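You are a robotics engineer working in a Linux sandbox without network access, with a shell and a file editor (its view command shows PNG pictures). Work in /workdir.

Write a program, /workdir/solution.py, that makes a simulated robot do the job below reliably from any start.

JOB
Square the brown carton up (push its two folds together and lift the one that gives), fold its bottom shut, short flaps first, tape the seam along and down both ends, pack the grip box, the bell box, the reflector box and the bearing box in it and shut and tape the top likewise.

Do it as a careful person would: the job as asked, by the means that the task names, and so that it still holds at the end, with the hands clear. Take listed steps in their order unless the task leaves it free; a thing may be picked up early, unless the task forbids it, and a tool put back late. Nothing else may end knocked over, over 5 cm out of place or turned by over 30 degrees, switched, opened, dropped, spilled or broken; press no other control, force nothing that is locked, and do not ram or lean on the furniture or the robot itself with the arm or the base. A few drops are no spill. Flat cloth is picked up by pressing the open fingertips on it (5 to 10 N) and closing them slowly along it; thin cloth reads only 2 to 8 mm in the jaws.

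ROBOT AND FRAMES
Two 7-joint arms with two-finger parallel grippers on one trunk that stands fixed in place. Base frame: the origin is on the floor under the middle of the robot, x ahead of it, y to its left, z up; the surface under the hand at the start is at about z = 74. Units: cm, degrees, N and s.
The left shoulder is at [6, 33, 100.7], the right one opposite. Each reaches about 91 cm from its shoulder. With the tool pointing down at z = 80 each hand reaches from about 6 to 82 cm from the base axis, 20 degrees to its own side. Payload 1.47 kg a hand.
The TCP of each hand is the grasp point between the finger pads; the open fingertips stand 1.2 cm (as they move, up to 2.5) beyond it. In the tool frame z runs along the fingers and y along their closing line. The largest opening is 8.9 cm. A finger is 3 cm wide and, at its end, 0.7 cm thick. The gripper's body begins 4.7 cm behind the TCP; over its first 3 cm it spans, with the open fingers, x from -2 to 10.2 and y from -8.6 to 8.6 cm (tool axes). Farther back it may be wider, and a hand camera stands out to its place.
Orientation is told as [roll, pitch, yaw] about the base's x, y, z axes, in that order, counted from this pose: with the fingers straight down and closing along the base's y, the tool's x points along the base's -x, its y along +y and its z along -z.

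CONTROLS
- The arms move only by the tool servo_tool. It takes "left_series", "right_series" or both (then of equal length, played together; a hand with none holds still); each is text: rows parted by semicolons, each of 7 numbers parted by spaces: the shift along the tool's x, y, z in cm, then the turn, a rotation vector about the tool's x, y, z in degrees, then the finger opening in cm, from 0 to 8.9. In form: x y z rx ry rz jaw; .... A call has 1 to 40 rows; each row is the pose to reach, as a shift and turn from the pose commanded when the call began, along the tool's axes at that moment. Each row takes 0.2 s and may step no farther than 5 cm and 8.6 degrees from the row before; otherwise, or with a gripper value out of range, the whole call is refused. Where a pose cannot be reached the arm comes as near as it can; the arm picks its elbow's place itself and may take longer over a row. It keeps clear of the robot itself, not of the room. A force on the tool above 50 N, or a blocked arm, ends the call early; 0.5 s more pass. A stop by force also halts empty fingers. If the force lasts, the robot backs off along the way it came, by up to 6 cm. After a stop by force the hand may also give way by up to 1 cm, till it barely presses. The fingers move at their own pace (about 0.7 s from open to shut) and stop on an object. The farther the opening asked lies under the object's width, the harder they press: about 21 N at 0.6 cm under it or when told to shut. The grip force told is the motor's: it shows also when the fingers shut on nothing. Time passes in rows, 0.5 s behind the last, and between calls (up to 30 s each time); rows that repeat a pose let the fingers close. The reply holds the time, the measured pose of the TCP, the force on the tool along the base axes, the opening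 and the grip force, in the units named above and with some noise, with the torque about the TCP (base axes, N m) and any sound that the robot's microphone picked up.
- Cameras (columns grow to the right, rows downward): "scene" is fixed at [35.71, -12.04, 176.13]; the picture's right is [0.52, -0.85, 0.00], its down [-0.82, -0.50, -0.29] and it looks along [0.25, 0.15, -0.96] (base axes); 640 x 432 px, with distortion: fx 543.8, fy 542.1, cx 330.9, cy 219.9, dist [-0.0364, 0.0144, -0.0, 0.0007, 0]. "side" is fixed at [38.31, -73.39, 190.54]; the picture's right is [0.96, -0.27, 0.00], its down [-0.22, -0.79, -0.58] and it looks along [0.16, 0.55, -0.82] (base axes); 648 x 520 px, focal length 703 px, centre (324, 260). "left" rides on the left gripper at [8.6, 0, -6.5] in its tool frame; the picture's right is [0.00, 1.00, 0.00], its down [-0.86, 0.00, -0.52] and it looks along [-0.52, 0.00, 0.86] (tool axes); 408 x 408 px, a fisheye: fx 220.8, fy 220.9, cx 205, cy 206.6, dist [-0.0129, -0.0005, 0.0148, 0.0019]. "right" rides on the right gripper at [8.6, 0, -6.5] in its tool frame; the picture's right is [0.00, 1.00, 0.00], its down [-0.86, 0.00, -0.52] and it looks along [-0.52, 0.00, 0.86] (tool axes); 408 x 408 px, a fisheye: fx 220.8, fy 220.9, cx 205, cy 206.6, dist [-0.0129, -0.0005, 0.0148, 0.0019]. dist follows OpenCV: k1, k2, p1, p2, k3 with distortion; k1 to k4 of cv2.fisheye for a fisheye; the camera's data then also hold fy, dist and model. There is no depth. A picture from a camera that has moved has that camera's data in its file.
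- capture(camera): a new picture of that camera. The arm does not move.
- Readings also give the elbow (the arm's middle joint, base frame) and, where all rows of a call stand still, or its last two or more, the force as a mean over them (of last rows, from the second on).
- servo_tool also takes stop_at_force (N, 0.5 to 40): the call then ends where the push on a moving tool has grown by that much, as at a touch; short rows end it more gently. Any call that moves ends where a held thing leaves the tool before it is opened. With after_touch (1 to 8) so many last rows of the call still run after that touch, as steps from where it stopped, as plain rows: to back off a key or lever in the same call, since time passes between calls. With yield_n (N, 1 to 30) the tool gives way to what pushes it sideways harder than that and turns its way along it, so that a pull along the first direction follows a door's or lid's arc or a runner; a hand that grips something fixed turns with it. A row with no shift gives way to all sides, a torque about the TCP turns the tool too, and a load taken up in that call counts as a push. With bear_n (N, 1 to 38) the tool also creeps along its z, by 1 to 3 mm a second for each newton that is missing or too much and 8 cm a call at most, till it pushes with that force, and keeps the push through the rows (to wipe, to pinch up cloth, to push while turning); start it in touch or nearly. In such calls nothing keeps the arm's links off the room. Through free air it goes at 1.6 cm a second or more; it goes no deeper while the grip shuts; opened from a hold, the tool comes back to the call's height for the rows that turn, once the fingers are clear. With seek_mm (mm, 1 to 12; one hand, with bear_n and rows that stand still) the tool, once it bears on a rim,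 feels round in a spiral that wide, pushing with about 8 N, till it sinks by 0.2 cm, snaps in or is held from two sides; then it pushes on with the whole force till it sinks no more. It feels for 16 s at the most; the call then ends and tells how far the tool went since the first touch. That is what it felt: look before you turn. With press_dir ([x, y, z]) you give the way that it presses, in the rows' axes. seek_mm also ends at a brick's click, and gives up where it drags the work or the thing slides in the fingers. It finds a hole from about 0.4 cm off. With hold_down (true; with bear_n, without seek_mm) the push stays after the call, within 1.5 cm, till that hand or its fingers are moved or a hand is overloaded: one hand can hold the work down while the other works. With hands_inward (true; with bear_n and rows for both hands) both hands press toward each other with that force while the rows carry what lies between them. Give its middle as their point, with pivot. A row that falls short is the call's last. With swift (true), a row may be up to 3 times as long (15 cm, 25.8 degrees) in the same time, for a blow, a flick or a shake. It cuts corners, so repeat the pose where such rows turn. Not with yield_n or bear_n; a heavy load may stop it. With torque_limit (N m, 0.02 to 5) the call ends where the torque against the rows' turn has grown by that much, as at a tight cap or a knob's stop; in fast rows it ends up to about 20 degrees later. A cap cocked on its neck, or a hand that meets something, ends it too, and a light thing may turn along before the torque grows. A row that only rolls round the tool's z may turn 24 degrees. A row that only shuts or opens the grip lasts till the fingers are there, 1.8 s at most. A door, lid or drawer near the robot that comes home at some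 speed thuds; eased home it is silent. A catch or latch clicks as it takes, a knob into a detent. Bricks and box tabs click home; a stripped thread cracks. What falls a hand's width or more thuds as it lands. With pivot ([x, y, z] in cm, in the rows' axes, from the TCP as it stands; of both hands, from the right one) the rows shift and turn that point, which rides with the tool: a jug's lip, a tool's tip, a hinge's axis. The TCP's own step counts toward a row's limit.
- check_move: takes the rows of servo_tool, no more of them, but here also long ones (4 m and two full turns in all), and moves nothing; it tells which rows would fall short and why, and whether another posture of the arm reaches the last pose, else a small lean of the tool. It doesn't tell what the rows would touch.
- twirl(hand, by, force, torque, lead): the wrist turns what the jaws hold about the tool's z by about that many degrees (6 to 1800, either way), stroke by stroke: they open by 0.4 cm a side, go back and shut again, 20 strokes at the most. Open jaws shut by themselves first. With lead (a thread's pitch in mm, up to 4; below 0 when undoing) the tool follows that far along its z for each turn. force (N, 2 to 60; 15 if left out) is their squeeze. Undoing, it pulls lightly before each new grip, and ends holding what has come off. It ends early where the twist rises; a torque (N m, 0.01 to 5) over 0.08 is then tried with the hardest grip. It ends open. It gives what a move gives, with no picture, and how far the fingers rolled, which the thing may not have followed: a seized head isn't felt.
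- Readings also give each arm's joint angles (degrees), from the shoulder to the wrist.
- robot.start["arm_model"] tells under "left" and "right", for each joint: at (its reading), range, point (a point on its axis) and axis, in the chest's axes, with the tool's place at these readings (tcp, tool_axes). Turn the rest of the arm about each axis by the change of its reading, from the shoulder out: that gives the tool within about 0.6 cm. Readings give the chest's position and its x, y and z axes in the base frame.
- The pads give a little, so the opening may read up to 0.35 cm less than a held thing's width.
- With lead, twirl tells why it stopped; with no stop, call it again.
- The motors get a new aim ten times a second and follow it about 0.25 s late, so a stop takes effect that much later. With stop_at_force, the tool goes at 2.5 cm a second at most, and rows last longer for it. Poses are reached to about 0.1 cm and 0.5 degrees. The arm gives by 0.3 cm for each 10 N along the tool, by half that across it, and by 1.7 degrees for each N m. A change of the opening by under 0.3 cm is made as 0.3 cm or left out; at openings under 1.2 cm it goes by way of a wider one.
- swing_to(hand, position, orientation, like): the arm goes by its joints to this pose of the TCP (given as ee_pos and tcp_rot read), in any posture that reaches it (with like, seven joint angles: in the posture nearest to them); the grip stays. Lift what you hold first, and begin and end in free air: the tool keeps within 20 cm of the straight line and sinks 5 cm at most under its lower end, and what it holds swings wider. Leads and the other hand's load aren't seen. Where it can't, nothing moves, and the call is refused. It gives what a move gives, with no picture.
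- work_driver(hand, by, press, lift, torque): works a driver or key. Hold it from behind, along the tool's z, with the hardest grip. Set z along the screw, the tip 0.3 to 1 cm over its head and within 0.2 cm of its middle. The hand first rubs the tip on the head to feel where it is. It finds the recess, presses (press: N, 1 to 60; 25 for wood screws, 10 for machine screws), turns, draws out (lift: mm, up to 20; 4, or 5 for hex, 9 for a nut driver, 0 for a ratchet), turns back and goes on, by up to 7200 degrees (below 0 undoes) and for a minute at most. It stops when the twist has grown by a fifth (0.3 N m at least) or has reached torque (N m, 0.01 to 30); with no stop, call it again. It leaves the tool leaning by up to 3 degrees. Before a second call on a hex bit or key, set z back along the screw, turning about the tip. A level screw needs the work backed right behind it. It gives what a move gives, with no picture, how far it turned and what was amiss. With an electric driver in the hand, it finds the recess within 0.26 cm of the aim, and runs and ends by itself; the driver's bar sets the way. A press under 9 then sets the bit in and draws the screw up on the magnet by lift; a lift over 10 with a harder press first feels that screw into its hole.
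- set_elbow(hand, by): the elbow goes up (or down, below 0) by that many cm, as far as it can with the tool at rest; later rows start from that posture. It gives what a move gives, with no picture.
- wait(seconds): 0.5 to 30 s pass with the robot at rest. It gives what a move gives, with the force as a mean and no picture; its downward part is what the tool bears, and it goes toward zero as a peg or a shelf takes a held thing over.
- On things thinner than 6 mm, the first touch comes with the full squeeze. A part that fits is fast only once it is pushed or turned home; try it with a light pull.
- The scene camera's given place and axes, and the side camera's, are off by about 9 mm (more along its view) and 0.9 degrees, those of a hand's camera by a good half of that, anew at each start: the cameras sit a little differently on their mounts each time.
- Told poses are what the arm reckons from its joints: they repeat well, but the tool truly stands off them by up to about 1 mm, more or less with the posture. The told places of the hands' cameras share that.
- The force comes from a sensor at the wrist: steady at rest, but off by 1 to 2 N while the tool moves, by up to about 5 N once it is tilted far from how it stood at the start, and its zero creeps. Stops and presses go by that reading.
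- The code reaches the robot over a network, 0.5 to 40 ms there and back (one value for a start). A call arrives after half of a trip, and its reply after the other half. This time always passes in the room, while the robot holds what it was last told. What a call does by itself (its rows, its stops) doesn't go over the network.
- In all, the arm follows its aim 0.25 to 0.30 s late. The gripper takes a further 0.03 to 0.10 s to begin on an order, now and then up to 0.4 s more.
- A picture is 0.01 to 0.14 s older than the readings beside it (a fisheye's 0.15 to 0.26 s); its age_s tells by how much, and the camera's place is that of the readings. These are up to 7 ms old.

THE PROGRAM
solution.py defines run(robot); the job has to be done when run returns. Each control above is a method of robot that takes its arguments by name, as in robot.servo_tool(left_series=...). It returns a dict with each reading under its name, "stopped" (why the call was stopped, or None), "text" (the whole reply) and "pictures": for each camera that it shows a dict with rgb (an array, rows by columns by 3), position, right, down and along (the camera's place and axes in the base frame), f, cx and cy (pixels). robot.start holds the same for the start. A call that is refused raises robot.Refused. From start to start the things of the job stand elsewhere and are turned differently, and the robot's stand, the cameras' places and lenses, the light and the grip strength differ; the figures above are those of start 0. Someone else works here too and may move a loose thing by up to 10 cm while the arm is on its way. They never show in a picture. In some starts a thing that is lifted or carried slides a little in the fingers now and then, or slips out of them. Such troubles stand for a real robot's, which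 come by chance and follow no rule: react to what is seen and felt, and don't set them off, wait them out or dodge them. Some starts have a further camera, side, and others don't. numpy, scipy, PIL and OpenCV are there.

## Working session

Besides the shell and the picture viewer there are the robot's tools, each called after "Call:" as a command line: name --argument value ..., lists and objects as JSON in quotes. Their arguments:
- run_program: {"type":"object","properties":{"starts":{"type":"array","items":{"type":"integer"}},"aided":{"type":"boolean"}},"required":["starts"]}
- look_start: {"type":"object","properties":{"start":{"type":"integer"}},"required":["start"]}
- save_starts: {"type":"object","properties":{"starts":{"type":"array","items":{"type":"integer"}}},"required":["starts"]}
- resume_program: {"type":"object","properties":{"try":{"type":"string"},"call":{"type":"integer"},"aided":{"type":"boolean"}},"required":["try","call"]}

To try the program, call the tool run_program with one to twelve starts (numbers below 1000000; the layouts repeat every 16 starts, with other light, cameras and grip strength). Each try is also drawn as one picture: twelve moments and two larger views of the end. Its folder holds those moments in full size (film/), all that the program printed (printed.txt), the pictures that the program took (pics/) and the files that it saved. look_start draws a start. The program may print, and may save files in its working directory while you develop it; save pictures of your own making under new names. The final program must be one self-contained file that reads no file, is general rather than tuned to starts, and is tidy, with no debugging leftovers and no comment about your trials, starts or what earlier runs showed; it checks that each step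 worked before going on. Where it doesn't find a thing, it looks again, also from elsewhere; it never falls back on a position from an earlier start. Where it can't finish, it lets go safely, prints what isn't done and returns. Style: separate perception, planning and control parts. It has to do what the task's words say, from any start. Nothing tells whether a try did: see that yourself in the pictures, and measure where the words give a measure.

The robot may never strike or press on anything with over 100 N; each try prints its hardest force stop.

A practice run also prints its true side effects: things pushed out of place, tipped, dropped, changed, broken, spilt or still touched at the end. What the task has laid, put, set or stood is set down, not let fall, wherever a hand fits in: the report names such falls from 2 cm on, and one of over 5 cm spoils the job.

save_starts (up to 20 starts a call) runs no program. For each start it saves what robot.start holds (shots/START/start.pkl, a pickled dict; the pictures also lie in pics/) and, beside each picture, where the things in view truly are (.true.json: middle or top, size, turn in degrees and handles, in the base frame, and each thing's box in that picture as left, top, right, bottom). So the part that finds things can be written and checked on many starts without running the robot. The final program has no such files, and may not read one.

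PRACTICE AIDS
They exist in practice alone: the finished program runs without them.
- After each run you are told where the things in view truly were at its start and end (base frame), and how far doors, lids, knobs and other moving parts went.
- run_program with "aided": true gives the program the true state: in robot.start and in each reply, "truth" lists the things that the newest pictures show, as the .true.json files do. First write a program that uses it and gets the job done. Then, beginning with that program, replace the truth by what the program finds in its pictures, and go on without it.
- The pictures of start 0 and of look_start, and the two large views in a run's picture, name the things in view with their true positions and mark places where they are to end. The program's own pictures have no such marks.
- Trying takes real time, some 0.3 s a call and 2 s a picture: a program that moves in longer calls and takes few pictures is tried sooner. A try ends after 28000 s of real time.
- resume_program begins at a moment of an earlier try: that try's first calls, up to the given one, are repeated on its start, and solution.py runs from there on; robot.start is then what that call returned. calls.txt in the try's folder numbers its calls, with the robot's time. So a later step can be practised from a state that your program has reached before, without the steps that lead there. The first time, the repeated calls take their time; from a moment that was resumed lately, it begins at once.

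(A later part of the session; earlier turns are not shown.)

View /workdir/runs/034_start8/film.png

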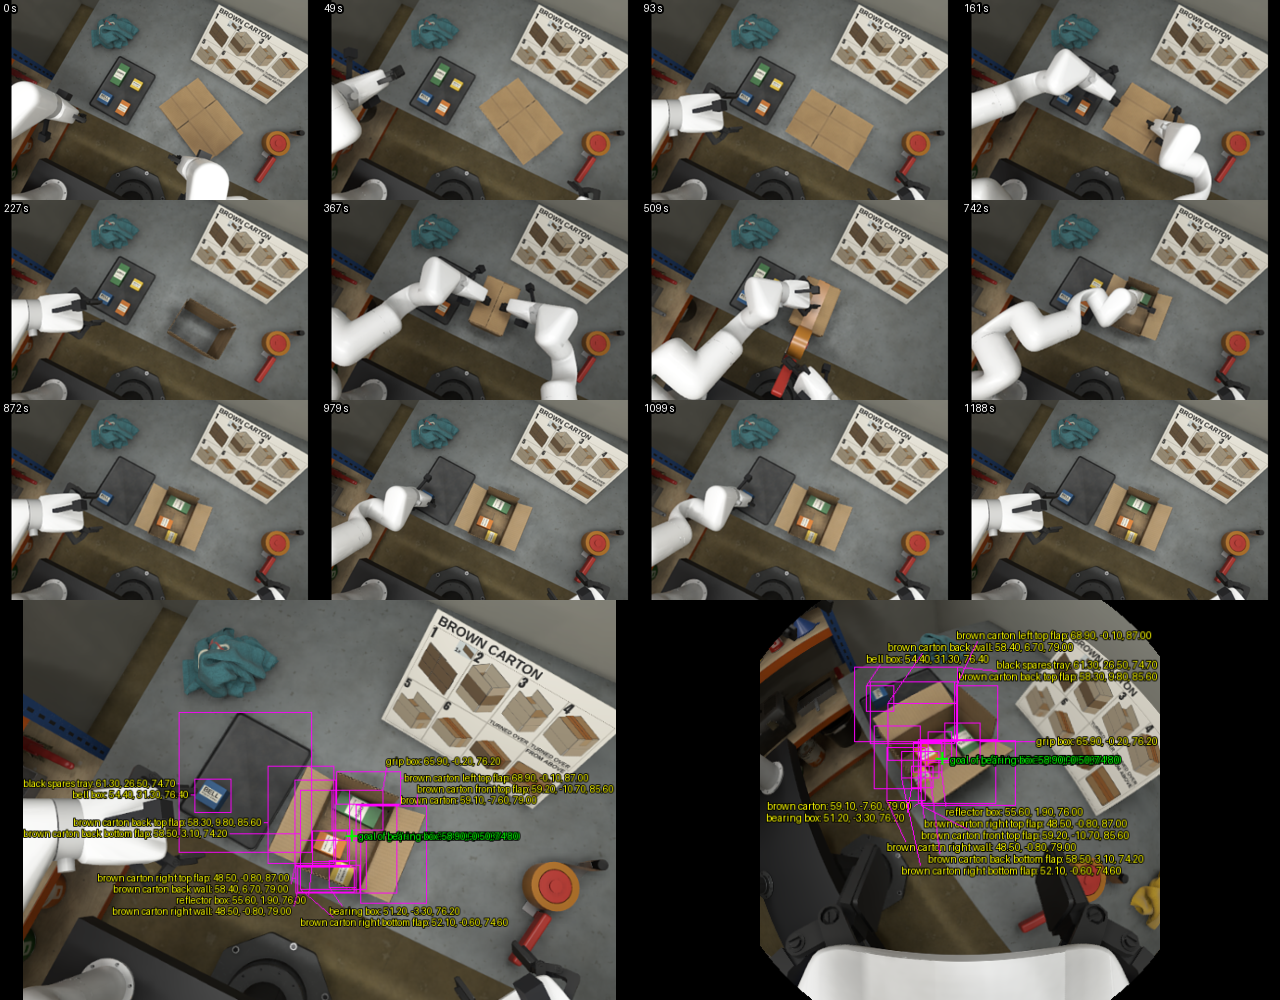

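```bash
cd /workdir; ls; ls dev dev/src; wc -l dev/src/*
```

```text
__pycache__
dev
pics
runs
shots
solution.py
start0
dev:
camlib.py
e1.py
e10.py
e11.py
e12.py
e13.py
e14.py
e15.py
e16.py
e17.py
e2.py
e3.py
e4.py
e5.py
e6.py
e7.py
e8.py
e9.py
ed.py
ex.py
kin.py
lib0.py
mk.sh
mk2.sh
mk3.py
mont.py
off1.py
pv.py
src
src_ctx4
tp.py

dev/src:
a_geo.py
b_model.py
c_see.py
d_kin.py
e_plan.py
f_rig.py
g_eyes.py
h_gun.py
i_job.py
s1.py
s2.py
z_dev.py
   117 dev/src/a_geo.py
   161 dev/src/b_model.py
   354 dev/src/c_see.py
   105 dev/src/d_kin.py
   548 dev/src/e_plan.py
   144 dev/src/f_rig.py
    85 dev/src/g_eyes.py
    87 dev/src/h_gun.py
   351 dev/src/i_job.py
    25 dev/src/s1.py
    15 dev/src/s2.py
    87 dev/src/z_dev.py
  2079 total
```

```bash
cd /workdir/dev/src; cat a_geo* b_model*
```

```text
"""Squares up a flat carton, tapes its bottom, packs four boxes in it and tapes its top.

Parts: geometry, perception, planning, control, and the job that strings them together.
Lengths are in cm, angles in degrees and forces in N; all places are in the base frame.
"""
import contextlib
import math
import re
from collections import namedtuple

import cv2
import numpy as np
from scipy.optimize import least_squares
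from scipy.spatial.transform import Rotation

# ======================================================================================
# Geometry
# ======================================================================================

X, Y, Z = np.eye(3)
HANDS = ('left', 'right')
SIDE = {'left': 1, 'right': -1}
TOOL_DOWN = np.diag([-1.0, 1.0, -1.0])

Pose = namedtuple('Pose', 'p R jaw')


class Failed(Exception):
    """A step did not work."""


def vec(*values):
    return np.array(values, float)


def unit(v):
    return np.asarray(v, float) / np.linalg.norm(v)


def level(v):
    return np.asarray(v, float) * [1, 1, 0]


def cos(angle):
    return math.cos(math.radians(angle))


def sin(angle):
    return math.sin(math.radians(angle))


def heading(angle):
    return vec(cos(angle), sin(angle), 0)


def bearing(v):
    return math.degrees(math.atan2(v[1], v[0]))


def wrap(angle, period=360):
    return (angle + period / 2) % period - period / 2


def rot(axis, angle):
    return Rotation.from_rotvec(unit(axis) * math.radians(angle)).as_matrix()


def turn_between(start, end):
    """The rotation vector from one orientation to another, in the axes of the first."""
    return Rotation.from_matrix(start.T @ end).as_rotvec(degrees=True)


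def turned(R, turn):
    return R @ Rotation.from_rotvec(turn, degrees=True).as_matrix()


def axes_from(z, x):
    """Right-handed axes with this z, and x as near to the given one as it can be."""
    z = unit(z)
    x = unit(x - z * (x @ z))
    return np.column_stack([x, np.cross(z, x), z])


def shifted(pose, shift):
    return pose._replace(p=pose.p + shift)


def steps(start, end, size):
    """Even steps from start (left out) to end, none larger than size."""
    return np.linspace(start, end, max(1, math.ceil(abs(end - start) / size)) + 1)[1:]


def span(a, b, stride, twist):
    """How many steps of this length and this turn lie between two poses."""
    return max(np.linalg.norm(b.p - a.p) / stride, np.linalg.norm(turn_between(a.R, b.R)) / twist)


def thinned(poses, stride, twist):
    """The first pose, the last, and between them those that are about a step apart."""
    kept = [poses[0]]
    for pose, following in zip(poses[1:], poses[2:]):
        if span(kept[-1], following, stride, twist) > 1:
            kept.append(pose)
    return kept + [poses[-1]]


def between(start, poses, stride, twist):
    """Poses along straight lines through the given ones; a dict of lists, in step for all hands."""
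    rows = {hand: [] for hand in poses}
    for goals in zip(*poses.values()):
        ends = {hand: (rows[hand][-1] if rows[hand] else start[hand], goal) for hand, goal in zip(poses, goals)}
        count = max(1, *(math.ceil(span(a, b, stride, twist)) for a, b in ends.values()))
        for hand, (a, b) in ends.items():
            turn = turn_between(a.R, b.R)
            rows[hand] += [Pose(a.p + k * (b.p - a.p), turned(a.R, k * turn), b.jaw)
                           for k in np.arange(1, count + 1) / count]
    return rows


# ======================================================================================
# Geometry: the things, as sets of blocks
# ======================================================================================

TABLE = 74.0
CARD = 0.35
LONG, SHORT = 20.0, 14.0
LONG_HINGE, SHORT_HINGE = 4.85, 4.45
FLAP = 7.0
FOLD = (LONG + SHORT) / 2

Block = namedtuple('Block', 'centre axes half')
Tint = namedtuple('Tint', 'hue spread saturation')


class Spot(namedtuple('Spot', 'x y yaw')):
    """Where a thing lies on the table; its own frame has its origin on the floor under it."""

    @property
    def centre(self):
        return vec(self.x, self.y, 0)

    def point(self, local):
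        return self.centre + local @ rot(Z, self.yaw).T

    def pose(self, local):
        return Pose(self.point(local.p), rot(Z, self.yaw) @ local.R, local.jaw)

    def facing(self, yaw, period=180):
        """The same spot of a symmetric thing, with the yaw that is nearest to the given one."""
        return self._replace(yaw=yaw + wrap(self.yaw - yaw, period))

    def toward(self, other, share):
        return Spot(*(np.add(self, share * np.subtract(other, self))))

    def apart(self, other):
        """How far points 10 cm from the middle of a thing move from this spot to the other."""
        return np.linalg.norm(self.centre - other.centre) + 10 * abs(math.radians(self.yaw - other.yaw))


def block(centre, x, y, half):
    return Block(centre, np.column_stack([x, y, np.cross(x, y)]), vec(*half))


def carton_blocks(corner, upper=(0, 0, 0, 0), lower=(0, 0, 0, 0)):
    """The carton as a tube along z with its long walls along x, one corner opened to the given angle.

    upper and lower are the angles of the flaps at its two ends, going round from the short wall at +x.
    """
    slant = vec(-cos(corner), sin(corner), 0) * SHORT
    corners = [k * LONG / 2 * X + m * slant / 2 for k, m in ((1, -1), (1, 1), (-1, 1), (-1, -1))]
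    blocks = []
    for i, start in enumerate(corners):
        wall = corners[(i + 1) % 4] - start
        along, length = unit(wall), np.linalg.norm(wall)
        out = np.cross(along, Z)
        middle = start + wall / 2 + out * CARD / 2
        hinge = LONG_HINGE if i % 2 else SHORT_HINGE
        blocks.append(block(middle, along, Z, (length / 2, hinge, CARD / 2)))
        for up, angle in ((Z, upper[i]), (-Z, lower[i])):
            way = up * cos(angle) - out * sin(angle)
            blocks.append(block(middle + up * hinge + way * FLAP / 2, along, way,
                                (length / 2 - 0.25, FLAP / 2, CARD / 2)))
    return blocks


def placed(blocks, R, shift):
    return [Block(R @ b.centre + shift, R @ b.axes, b.half) for b in blocks]


def rest_height(blocks, R):
    """How high the blocks' origin is when they rest on the table, turned by R."""
    return TABLE - min(R[2] @ b.centre - np.abs(R[2] @ b.axes) @ b.half for b in blocks)


def rectangle(length, width, count=9):
    """Points on the table round a rectangle about the origin."""
    ks = np.linspace(-0.5, 0.5, count)
    return np.array([(length * i, width * j, TABLE) for i in ks for j in ks if 0.5 in (abs(i), abs(j))])


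class Carton(namedtuple('Carton', 'x y yaw corner right_flap left_flap short_flaps lower_flaps attitude')):
    """The carton as it rests on the table: its spot, the angles of its corner and flaps, and which way up it is.

    The two long flaps and the short flaps named are those at its upper end.
    """

    @property
    def spot(self):
        return Spot(*self[:3])

    @property
    def middle(self):
        return wall_middle(self.lower_flaps > 0)

    def at(self, spot):
        return self._replace(**spot._asdict())

    def with_flaps(self, short, long):
        return self._replace(short_flaps=short, right_flap=long, left_flap=long)

    def blocks(self):
        upper = self.short_flaps, self.right_flap, self.short_flaps, self.left_flap
        blocks, R = carton_blocks(self.corner, upper, (self.lower_flaps,) * 4), rot(Z, self.yaw) @ self.attitude
        return placed(blocks, R, vec(self.x, self.y, rest_height(blocks, R)))

    def shape(self, *values):
        """Its blocks with other values in its first fields."""
        return Carton(*values, *self[len(values):]).blocks()


LYING, STANDING = rot(X, 90), np.eye(3)
FLAT_CARTON = Carton(0, 0, 90, 2, 0, 0, 0, 0, LYING)


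def wall_middle(closed_below):
    """The height of the walls' middle for a carton that stands on its shut bottom or on its open flaps."""
    return TABLE + LONG_HINGE + (CARD / 2 + 0.1 if closed_below else FLAP + 0.05)


def top_of(middle):
    """The height of the shut flaps over walls with this middle."""
    return middle + LONG_HINGE + 0.25


def box_blocks(box, x, y, yaw, floor):
    return [Block(vec(x, y, floor + box.size[2] / 2), rot(Z, yaw), box.size / 2)]


def box_discs(box):
    length, width, _ = box.size
    return [(x, y, 1.0) for x in np.linspace(1 - length / 2, length / 2 - 1, 9)
            for y in np.linspace(1 - width / 2, width / 2 - 1, 4)]


def gun_blocks(x, y, yaw):
    """The red parts of the tape gun as it lies on its side: the handle, about x, y, and the hub of the roll."""
    handle = [block(vec(0.6, 0, 2.9), X, Y, (6.5, 1.1, 1.2))]
    hub = [block(HUB - 0.2 * Z, heading(a), heading(a + 90), (HUB_RADIUS, HUB_RADIUS / 5, 0.2))
           for a in np.arange(8) * 22.5]
    return placed(handle + hub, rot(Z, yaw), vec(x, y, TABLE))


HUB, HUB_RADIUS, ROLL_RADIUS = vec(13.0, 2.6, 5.5), 3.7, 5.35
ROLLER, ROLLER_RADIUS = vec(23.1, -3.3, 2.9), 1.2
HANDLE_WIDTH, GUN_HEIGHT = 2.2, 5.8
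GUN_DISCS = [(x, 0, 1.4) for x in range(-5, 8, 2)] + [(*HUB[:2], ROLL_RADIUS), (7.5, 3, 1.8), (20, -1.2, 2),
                                                      (*ROLLER[:2], 1.5)]

CARTON_TINT = Tint(31, 5, (0.27, 0.6))
GUN_TINT = Tint(3, 11, (0.35, 1.0))
TAPE_TINT = Tint(30, 8, (0.62, 1.0))

Box = namedtuple('Box', 'name size tint')
BOXES = (Box('grip box', vec(10.4, 4.8, 3.0), Tint(123, 28, (0.17, 1.0))),
         Box('bearing box', vec(4.6, 4.6, 3.0), Tint(48, 8, (0.42, 1.0))),
         Box('reflector box', vec(6.6, 4.4, 2.6), Tint(25, 7, (0.5, 1.0))),
         Box('bell box', vec(5.4, 5.4, 4.0), Tint(214, 14, (0.25, 1.0))))
TRAY, TRAY_FLOOR = vec(28, 21), TABLE + 0.4
```

```bash
cd /workdir/dev/src; cat c_see.py d_kin.py
```

```text
# ======================================================================================
# Perception: pictures and the fit of a shape's outline to them
# ======================================================================================

class Picture:
    """One picture of a hand's fisheye camera, its colours scaled so that the table is a neutral 1.

    mount is that camera's error of place and axes, shared by all its pictures.
    """

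    def __init__(self, data, mount):
        self.mount = mount
        self.told_place = vec(*data['position'])
        self.told_axes = np.column_stack([data['right'], data['down'], data['along']])
        self.focal = vec(data['f'], data.get('fy', data['f']))
        self.centre = vec(data['cx'], data['cy'])
        self.warp = np.r_[np.asarray(data.get('dist', (0, 0, 0, 0)))[3::-1], 1]
        rgb = cv2.GaussianBlur(np.asarray(data['rgb'], np.float32), (0, 0), 0.7)
        self.size = vec(*rgb.shape[1::-1])
        rows, columns = np.mgrid[0:rgb.shape[0]:4, 0:rgb.shape[1]:4]
        pixels = rgb[rows, columns][self.clear(np.stack([columns, rows], -1))]
        grey = vec(1, 1, 1)
        for spread in (0.3, 0.15):
            share = pixels / grey
            dull = (np.ptp(share, axis=1) < spread * share.max(1)) & (pixels.max(1) > 40) & (pixels.max(1) < 200)
            if dull.sum() > 50:
                grey = np.median(pixels[dull], 0)
        self.rgb = rgb / grey.astype(np.float32)
        self.hsv = cv2.cvtColor(self.rgb, cv2.COLOR_RGB2HSV)

    def frame(self):
        return self.told_place + self.told_axes @ self.mount[:3], turned(self.told_axes, self.mount[3:])

    def project(self, points):
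        place, axes = self.frame()
        local = (points - place) @ axes
        side = np.linalg.norm(local[..., :2], axis=-1, keepdims=True) + 1e-9
        angle = np.minimum(np.arctan2(side, local[..., 2:]), 1.5)
        return self.centre + self.focal * local[..., :2] / side * angle * np.polyval(self.warp, angle ** 2)

    def rays(self, pixels):
        """The directions in which these pixels look."""
        flat = (pixels - self.centre) / self.focal
        radius = np.linalg.norm(flat, axis=1, keepdims=True) + 1e-9
        angles = np.linspace(0, 1.5, 60)
        angle = np.interp(radius, angles * np.polyval(self.warp, angles ** 2), angles)
        return np.hstack([flat / radius * np.sin(angle), np.cos(angle)]) @ self.frame()[1].T

    def clear(self, pixels):
        """Which pixels lie in the picture and are not hidden by the hand itself."""
        across, down = np.moveaxis((pixels - self.centre) / self.focal, -1, 0)
        inside = np.all((pixels > 2) & (pixels < self.size - 3), -1) & (np.hypot(across, down) < 1.0)
        return inside & ((down < 0.08) | ((np.abs(across) < 0.22) & (down < 0.5)))

    def mask(self, tint):
        hue, saturation, value = np.moveaxis(self.hsv, -1, 0)
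        return ((np.abs(wrap(hue - tint.hue)) < tint.spread) & (saturation > tint.saturation[0])
                & (saturation <= tint.saturation[1]) & (value > 0.25)).astype(np.float32)

    def strength(self, tint):
        """How much of the tint's hue each pixel holds; greys give 0."""
        hue, saturation, value = np.moveaxis(self.hsv, -1, 0)
        return saturation * value * np.exp(-(wrap(hue - tint.hue) / (2 * tint.spread + 2)) ** 2)


def sample(image, pixels):
    """The image's values at these pixels, interpolated."""
    flat = np.float32(pixels).reshape(-1, 1, 2)
    parts = [cv2.remap(image, flat[i:i + 30000], None, cv2.INTER_LINEAR) for i in range(0, len(flat), 30000)]
    return np.concatenate(parts or [np.zeros(0)]).reshape(pixels.shape[:-1] + image.shape[2:])


def edge_marks(blocks, spacing):
    """Points along the blocks' edges, each as its block, its place in that block and the edge's direction."""
    marks = []
    for i, (_, _, half) in enumerate(blocks):
        for axis in np.flatnonzero(half > 0.5):
            count = math.ceil(2 * half[axis] / spacing)
            for signs in ((1, 1), (1, -1), (-1, 1), (-1, -1)):
                marks += [(i, half * np.insert(vec(*signs), axis, k), np.eye(3)[axis])
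                          for k in (np.arange(count) + 0.5) / count * 2 - 1]
    return [np.array(part) for part in zip(*marks)]


def block_points(blocks, index, local):
    centres, axes, _ = map(np.array, zip(*blocks))
    return centres[index] + np.einsum('nij,nj->ni', axes[index], local)


def blocked(blocks, eye, points):
    """Which lines of sight through these points meet a block."""
    centres, axes, halves = map(np.array, zip(*blocks))
    start = np.einsum('mji,mj->mi', axes, eye - centres)
    way = np.einsum('mji,nj->nmi', axes, points - eye) + 1e-12
    ends = (-halves - start) / way, (halves - start) / way
    return (np.minimum(*ends).max(2) < np.maximum(*ends).min(2)).any(1)


def outline(picture, blocks, marks):
    """The marks on the blocks' outline in a picture: their numbers, pixels and outward normals."""
    index, local, direction = marks
    points = block_points(blocks, index, local)
    along = block_points(blocks, index, local + direction) - points
    eye = picture.frame()[0]
    out = np.cross(along, points - eye)
    out /= np.linalg.norm(out, axis=1, keepdims=True) + 1e-9
    out[blocked(blocks, eye, points + 0.03 * out)] *= -1
    pixels = picture.project(points)
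    keep = np.flatnonzero(picture.clear(pixels))
    for offset, solid in ((0.03, False), (0.4, False), (0.9, False), (-0.5, True)):
        keep = keep[blocked(blocks, eye, points[keep] + offset * out[keep]) == solid]
    tangents = picture.project(points[keep] + 0.1 * along[keep]) - pixels[keep]
    normals = tangents[:, ::-1] * [1, -1] / (np.linalg.norm(tangents, axis=1, keepdims=True) + 1e-9)
    outward = picture.project(points[keep] + 0.1 * out[keep]) - pixels[keep]
    return keep, pixels[keep], normals * np.sign((normals * outward).sum(1, keepdims=True))


def colour_edges(picture, tint, pixels, normals, reach):
    """Where, along each normal, the tint gives way to something else; nan where it doesn't."""
    offsets = np.arange(-reach - 3, reach + 3.1, 0.5)
    line = pixels[:, None] + offsets[:, None] * normals[:, None]
    strength, tinted = sample(picture.strength(tint), line), sample(picture.mask(tint), line)
    drop = np.maximum(strength[:, 4:-8] - strength[:, 8:-4], 0)
    real = (np.maximum(tinted[:, :-12], tinted[:, 3:-9]) > 0.5) & (strength[:, 12:] < 0.5 * strength[:, 1:-11])
    offsets = offsets[6:-6]
    score = drop * real * picture.clear(line[:, 12:]) * np.exp(-(offsets / reach) ** 2)
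    weight = drop ** 2 * (np.abs(offsets - offsets[score.argmax(1)][:, None]) < 2.1)
    return np.where(score.max(1) > 0.025, weight @ offsets / (weight.sum(1) + 1e-12), np.nan)


class Fit(namedtuple('Fit', 'values share count')):
    """The values fitted, the share of the outline that then lies on an edge, and how many marks that is."""

    @property
    def spot(self):
        return Spot(*self.values[:3])

    def is_sure(self, share):
        return self.share > share and self.count > 15


def fit_outline(pictures, shape, tint, start, doubt, mounts=(), spacing=1.0):
    """Fits shape(*values) to the tint's edges in the pictures; doubt says how sure each start value is.

    The cameras' mounts that are named are corrected along with it.
    """
    size = len(start)
    prior = np.r_[start, 0.0, np.zeros(6 * len(mounts))]
    doubt = np.r_[doubt, 0.4, np.tile([0.6] * 3 + [0.6] * 3, len(mounts))]
    values = np.concatenate([prior[:size + 1], *mounts])
    marks = edge_marks(shape(*start), spacing)

    def misses(values, seen):
        for i, mount in enumerate(mounts):
            mount[:] = values[size + 1 + 6 * i:][:6]
        points = block_points(shape(*values[:size]), *marks[:2])
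        return np.concatenate([((picture.project(points[keep]) - edges) * normals).sum(1) + values[size]
                               for picture, keep, edges, normals in seen])

    for reach in (14, 10, 7, 5, 4, 3, 3):
        blocks, seen, total = shape(*values[:size]), [], 0
        for picture in pictures:
            keep, pixels, normals = outline(picture, blocks, marks)
            offsets = colour_edges(picture, tint, pixels, normals, reach)
            found = np.isfinite(offsets)
            seen.append((picture, keep[found], (pixels + offsets[:, None] * normals)[found], normals[found]))
            total += len(keep)
        slope = np.column_stack([misses(values + 0.01 * step, seen) for step in np.eye(len(values))])
        miss = misses(values, seen)
        slope = (slope - miss[:, None]) / 0.01
        change = np.zeros(len(values))
        for _ in range(4):
            weight = 0.5 / (1 + ((miss + slope @ change) / (reach / 4)) ** 2)
            change = np.linalg.solve(slope.T * weight @ slope + np.diag(doubt ** -2),
                                     (prior - values) / doubt ** 2 - slope.T * weight @ miss)
        values = values + change
        miss = misses(values, seen)
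    count = int((np.abs(miss) < 1.3).sum())
    return Fit(values[:size], count / max(total, 1), count)


def likely_places(pictures, blocks, tint, around, reach, yaws):
    """The best few x, y, yaw near around for blocks given at the origin, by where the tint is seen."""
    cell = 0.5 if reach < 15 else 1.0
    index, local, _ = edge_marks(blocks, 3.0)
    points = block_points(blocks, index, local * 0.85)
    points = points[np.random.default_rng(0).permutation(len(points))[:150]]
    low, high = points.min(0) - 3, points.max(0) + 3
    rim = [vec(x, y, high[2] - 3) for x in np.linspace(low[0], high[0], 5) for y in np.linspace(low[1], high[1], 5)
           if x in (low[0], high[0]) or y in (low[1], high[1])]
    weights = np.r_[np.full(len(points), 1 / len(points)), np.full(len(rim), -0.5 / len(rim))]
    points = np.vstack([points, rim])
    points[:, 2] = points[:, 2].round()
    half, margin = round(reach / cell), math.ceil(np.hypot(*points.T[:2]).max() / cell) + 1
    line = np.arange(-half - margin, half + margin + 1) * cell
    ground = np.stack(np.meshgrid(around[0] + line, around[1] + line, [0.0], indexing='ij'), -1)[:, :, 0]
    masks, layers = [picture.mask(tint) for picture in pictures], {}
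    for z in set(points[:, 2].astype(int)):
        votes = []
        for picture, mask in zip(pictures, masks):
            pixels = picture.project(ground + z * Z)
            votes.append(np.where(picture.clear(pixels), sample(mask, pixels), 2))
        layers[z] = np.where(np.min(votes, 0) > 1, 0.2, np.min(votes, 0))
    scores = np.zeros((len(yaws), 2 * half + 1, 2 * half + 1))
    for score, yaw in zip(scores, yaws):
        for (x, y, z), weight in zip(points @ rot(Z, yaw).T, weights):
            i, j = margin + round(x / cell), margin + round(y / cell)
            score += weight * layers[round(z)][i:i + 2 * half + 1, j:j + 2 * half + 1]
    places, apart = [], round(3 / cell)
    while len(places) < 4 and scores.max() > 0.25:
        k, i, j = np.unravel_index(scores.argmax(), scores.shape)
        places.append((around[0] + (i - half) * cell, around[1] + (j - half) * cell, yaws[k]))
        scores[:, max(i - apart, 0):i + apart + 1, max(j - apart, 0):j + apart + 1] = 0
    return places


def best_fit(fits):
    return max(fits, key=lambda fit: fit.count * fit.share ** 2)


def find_shape(pictures, shape, tint, near, reach, turn, extra=(), doubt=(), spacing=1.0):
    """The best fit of shape(x, y, yaw, *extra) within a reach and a turn of the spot near."""
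    def fit_from(place):
        return fit_outline(pictures, shape, tint, [*place, *extra], [3, 3, 15, *doubt], spacing=spacing)

    fits = [fit_from(near)]
    if not fits[0].is_sure(0.8):
        yaws = near.yaw + np.arange(-turn, turn + 1, 6)
        for place in likely_places(pictures, shape(0, 0, 0, *extra), tint, near, reach, yaws):
            fits.append(fit_from(place))
            if fits[-1].is_sure(0.8):
                break
    return best_fit(fits)


def fit_carton(pictures, guess, reach=12, turn=36):
    flaps = 12 if guess.attitude is STANDING else 0.01
    return find_shape(pictures, guess.shape, CARTON_TINT, guess.spot, reach, turn, guess[3:6], (12, flaps, flaps))


def fit_gun(pictures, near, reach=12, turn=48):
    return find_shape(pictures, gun_blocks, GUN_TINT, near, reach, turn, spacing=0.5)


def fit_box(pictures, box, near, floor, reach=12):
    return find_shape(pictures, lambda *spot: box_blocks(box, *spot, floor), box.tint, near, reach, 90, spacing=0.5)


def hub_fit(picture, origin, axes):
    """How a held gun lies off the place where it is thought to be, by the outline of its red hub.

    Gives the shift of its origin and its pitch between the jaws, both in its own axes.
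    """
    mask = cv2.morphologyEx(picture.mask(GUN_TINT).astype(np.uint8), cv2.MORPH_OPEN, np.ones((5, 5)))
    contours = cv2.findContours(mask, cv2.RETR_EXTERNAL, cv2.CHAIN_APPROX_NONE)[0]
    blob = max(contours, key=cv2.contourArea, default=None)
    if blob is None or cv2.contourArea(blob) < 6000:
        raise Failed('the tape gun is not seen in the hand')
    pixels = blob[:, 0].astype(float)
    pixels = pixels[(pixels[:, 1] > 2) & (np.linalg.norm((pixels - picture.centre) / picture.focal, axis=1) < 1.02)]
    eye, rays = (picture.frame()[0] - origin) @ axes, picture.rays(pixels) @ axes

    def misses(values):
        R = rot(Y, values[3])
        start, ways = (eye - values[:3]) @ R - HUB, rays @ R
        return np.linalg.norm(start - ways * (start[2] / ways[:, 2:]), axis=1) - HUB_RADIUS

    return least_squares(misses, np.zeros(4), loss='soft_l1', f_scale=0.03, x_scale=[1, 1, 1, 8]).x


# ======================================================================================
# Perception: what stands on the table
# ======================================================================================

class Bench:
    """A map of the table: its front edge, and for each kind of obstacle its height and the distance to it."""

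    CELL, CORNER, SIZE = 0.5, vec(20, -90), (190, 310)

    def __init__(self, pictures, carton):
        """The flat carton, which lies at this spot in the pictures, is left out."""
        self.ground = np.dstack([np.moveaxis(np.indices(self.SIZE), 0, -1) * self.CELL + self.CORNER,
                                 np.full(self.SIZE, TABLE)])
        rgb, nearest = np.ones(self.SIZE + (3,), np.float32), np.full(self.SIZE, np.inf)
        for picture in pictures:
            pixels = picture.project(self.ground)
            distance = np.linalg.norm(self.ground - picture.frame()[0], axis=-1)
            better = picture.clear(pixels) & (distance < nearest)
            rgb[better], nearest[better] = sample(picture.rgb, pixels)[better], distance[better]
        _, saturation, value = np.moveaxis(cv2.cvtColor(rgb, cv2.COLOR_RGB2HSV), -1, 0)
        bare = np.isfinite(nearest) & (saturation < 0.2) & (value > 0.65) & (value < 1.5)
        rows = cv2.erode(bare.astype(np.uint8), np.ones((5, 1))).argmax(0) - 2
        self.edge = self.CORNER[0] + self.CELL * np.median(rows[np.abs(self.ground[0, :, 1] - carton.y) < 35])
        local = (self.ground - carton.centre) @ rot(Z, carton.yaw)
        rest = (np.isfinite(nearest) & (self.ground[..., 0] > self.edge + 1.5)
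                & np.any(np.abs(local[..., :2]) > [FOLD + 1.5, LONG_HINGE + FLAP + 1.5], -1))
        self.layers = {}
        self.value = np.minimum(value, 1.1)
        self._lay('board', 30, self._hulls(rest & (value > 1.5) & (saturation < 0.25)
                                           & (self.ground[..., 0] > self.edge + 28)), 1)
        self.coloured = rest & (saturation > 0.3) & (value >= 0.55)
        self.rgb = rgb  #DEV

    def _hulls(self, mask):
        filled = np.zeros(self.SIZE, np.uint8)
        for blob in cv2.findContours(mask.astype(np.uint8), cv2.RETR_EXTERNAL, cv2.CHAIN_APPROX_SIMPLE)[0]:
            if cv2.boundingRect(blob)[2] * self.CELL > 16:
                cv2.fillConvexPoly(filled, cv2.convexHull(blob), 1)
        return filled

    def _lay(self, name, height, mask, least):
        mask = cv2.morphologyEx(mask.astype(np.uint8), cv2.MORPH_OPEN, np.ones((least, least)))
        outside, inside = (cv2.distanceTransform(part, cv2.DIST_L2, cv2.DIST_MASK_PRECISE) for part in (1 - mask, mask))
        self.layers[name] = height, np.clip((outside - inside + mask) * self.CELL, -3, 99)

    def note(self, name, height, spot, discs):
        """Enters a known thing, as discs in its own frame."""
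        mask = np.zeros(self.SIZE, bool)
        for x, y, radius in discs:
            mask |= np.linalg.norm(self.ground - spot.point(vec(x, y, TABLE)), axis=-1) < radius
        self._lay(name, height, mask, 1)
        self.coloured &= self.layers[name][1] > 3.5
        self._lay('other things', 7, self.coloured, 5)

    def note_tray(self, near):
        """Finds the dark tray by its rim, within a few cm of a place, and enters it."""
        grid = np.meshgrid(*[np.arange(-8, 8.1, 0.5)] * 2, np.arange(0, 180, 3))
        spots = np.stack(grid, -1).reshape(-1, 3) + level(near)
        inner, outer = (self.value[self._cells(rectangle(*TRAY + margin), spots)].mean(1) for margin in (-1.2, 2.4))
        spot = Spot(*spots[np.argmax(outer - inner)])
        self.note('tray rim', 1.4, spot, [(x, y, 0.6) for x, y, _ in rectangle(*TRAY - 1, count=57)])
        self._lay('tray', 1.4, np.all(np.abs((self.ground - spot.centre) @ rot(Z, spot.yaw))[..., :2] < TRAY / 2, -1), 1)

    def _cells(self, points, spots):
        """The cells under the points of each spot's frame."""
        places = (spots[:, :2] - self.CORNER) @ [[1], [1j]] + np.exp(1j * np.radians(spots[:, 2:])) * (points[:, :2] @ [1, 1j])
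        return tuple(np.clip(part / self.CELL + 0.5, 0, size - 1).astype(int)
                     for part, size in zip((places.real, places.imag), self.SIZE))

    def forget(self, name):
        self.layers.pop(name, None)

    def clearance(self, points, spots, ignore=()):
        """For each spot, how near the points of its frame come to an obstacle; 5 cm at the most."""
        least = np.full(len(spots), 5.0)
        for name, (height, distance) in self.layers.items():
            near = points[points[:, 2] < TABLE + height + 5]
            if len(near) and name not in ignore:
                beside, above = distance[self._cells(near, spots)], near[:, 2] - TABLE - height
                apart = np.hypot(np.maximum(beside, 0), np.maximum(above, 0)) + np.minimum(np.maximum(beside, above), 0)
                least = np.minimum(least, apart.min(1))
        return least


# ======================================================================================
# Planning: arm postures
# ======================================================================================

ARM_LENGTH, WRIST_BACK, WRIST_ASIDE = 63.8, 24.7, 7.6
CAMERA_IN_TOOL = vec(8.6, 0, -6.5)
PARKED_WRIST = {'left': vec(36, 36, 130), 'right': vec(36, -42, 130)}


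class ArmModel:
    """Kinematics of one arm, used to pick a posture that lasts through a whole path."""

    REST = np.radians([0, 25, 0, 105, 0, 70, 0])

    def __init__(self, hand, start):
        model, chest, frame = start['arm_model'][hand], vec(*start['chest position']), np.transpose(start['chest axes'])
        self.hand = hand
        self.zero = np.radians(model['at'])
        self.low, self.high = np.radians(model['range']).T
        self.points = np.array(model['point']) @ frame.T + chest
        self.shoulder = self.points[0]
        self.axes = np.array([unit(frame @ a) for a in model['axis']])
        self.tcp = frame @ model['tcp'] + chest
        u, _, v = np.linalg.svd(frame @ np.array(model['tool_axes']).T)
        self.tool = u @ v
        self.skew = np.array([np.cross(np.eye(3), a) for a in self.axes])

    def spare(self, places, pointing):
        """How much reach is left, outward or inward, with the TCP at these places and the tool pointing so."""
        wrist = places - WRIST_BACK * pointing - self.shoulder
        length, along = np.linalg.norm(wrist, axis=-1), (wrist * pointing).sum(-1)
        stretch = np.hypot(np.sqrt(np.abs(length ** 2 - along ** 2)) - WRIST_ASIDE, along)
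        return np.minimum(ARM_LENGTH - stretch, length - 24)

    def within_reach(self, pose):
        """The pose, drawn toward the shoulder as far as it has to be."""
        for _ in range(40):
            if self.spare(pose.p, pose.R[:, 2]) < 1:
                pose = shifted(pose, unit(level(self.shoulder + 25 * X - pose.p)))
        return pose

    def forward(self, q):
        """Tool place, tool axes, joint points and joint axes for each row of joint angles."""
        turn = np.tile(np.eye(3), (len(q), 1, 1))
        shift = np.zeros((len(q), 3))
        points, axes = [], []
        for i in range(7):
            points.append(turn @ self.points[i] + shift)
            axes.append(turn @ self.axes[i])
            d = (q[:, i] - self.zero[i])[:, None, None]
            turn = turn @ (np.eye(3) + np.sin(d) * self.skew[i] + (1 - np.cos(d)) * (self.skew[i] @ self.skew[i]))
            shift = points[-1] - turn @ self.points[i]
        return turn @ self.tcp + shift, turn @ self.tool, np.stack(points, 1), np.stack(axes, 1)

    def solve(self, q, pose, rounds, settle):
        """Moves each row of joint angles toward the pose; gives the rows and what they miss by."""
        for step in range(rounds + 1):
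            tcp, tool, points, axes = self.forward(q)
            turn = Rotation.from_matrix(pose.R @ tool.transpose(0, 2, 1)).as_rotvec()
            miss = np.hstack([(pose.p - tcp) / 30, turn])
            if step == rounds:
                return q, 30 * np.linalg.norm(miss, axis=1)
            jac = np.concatenate([np.cross(axes, tcp[:, None] - points) / 30, axes], 2).transpose(0, 2, 1)
            inverse = jac.transpose(0, 2, 1) @ np.linalg.inv(jac @ jac.transpose(0, 2, 1) + 1e-3 * np.eye(6))
            wish = np.zeros_like(q)
            if step < rounds - 4:
                wish[:, :3] = settle * (self.REST[:3] - q[:, :3]) * [0.3, 0.3, 1]
            dq = wish + (inverse @ (miss - (jac @ wish[..., None])[..., 0])[..., None])[..., 0]
            dq *= np.minimum(1, 0.35 / (np.abs(dq).max(1, keepdims=True) + 1e-9))
            q = np.clip(q + dq, self.low, self.high)

    def posture(self, path, now=None):
        """The joint angles at the parking place from which the path is followed best, and the strain of that.

        The strain grows as poses are missed and as joints come near their limits.
        """
        start = {self.hand: parked(self.hand, path[0])}
        poses = between(start, {self.hand: [start[self.hand], *thinned(path, 5, 15)]}, 8, 20)[self.hand]
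        seeds = np.array([self.REST + np.radians([0, 0, 0, 0, a, b, c])
                          for a in (-120, -60, 0, 60, 120) for b in (0, -100) for c in (-120, 0, 120)])
        first, worst = self.solve(seeds, poses[0], 40, 0.3)
        q, room = first, np.full(len(first), np.pi)
        for pose in poses:
            q, miss = self.solve(q, pose, 7, 0.1)
            worst = np.maximum(worst, miss)
            room = np.minimum(room, np.delete(np.minimum(q - self.low, self.high - q), 3, 1).min(1))
        strain = 50 * np.maximum(worst - 0.1, 0) + 20 * np.maximum(0.45 - room, 0)
        cost = strain + np.abs(first - self.REST) @ [0.6, 0.6, 0.8, 0, 0.3, 0.1, 0.05]
        if now is not None:
            cost += np.abs(first - np.radians(now)) @ [0, 0, 0, 0, 0.2, 0.1, 0.1]
        self.debug = (np.degrees(first[cost.argmin()]).round(), np.degrees(q[cost.argmin()]).round(), round(worst[cost.argmin()], 2), round(np.degrees(room[cost.argmin()])), cost.min())  #DEV
        return np.degrees(first[cost.argmin()]), strain[cost.argmin()]


def parked(hand, pose):
    """The pose with the same orientation in free air above the hand's own side."""
    return pose._replace(p=PARKED_WRIST[hand] + WRIST_BACK * pose.R[:, 2])


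def view_pose(eye, target, up, jaw=8.8):
    """The pose that puts the hand's camera at eye, with the target clear of the fingers in its picture."""
    R = axes_from(target - eye, up) @ rot(Y, 13)
    return Pose(eye - R @ CAMERA_IN_TOOL, R, jaw)
```

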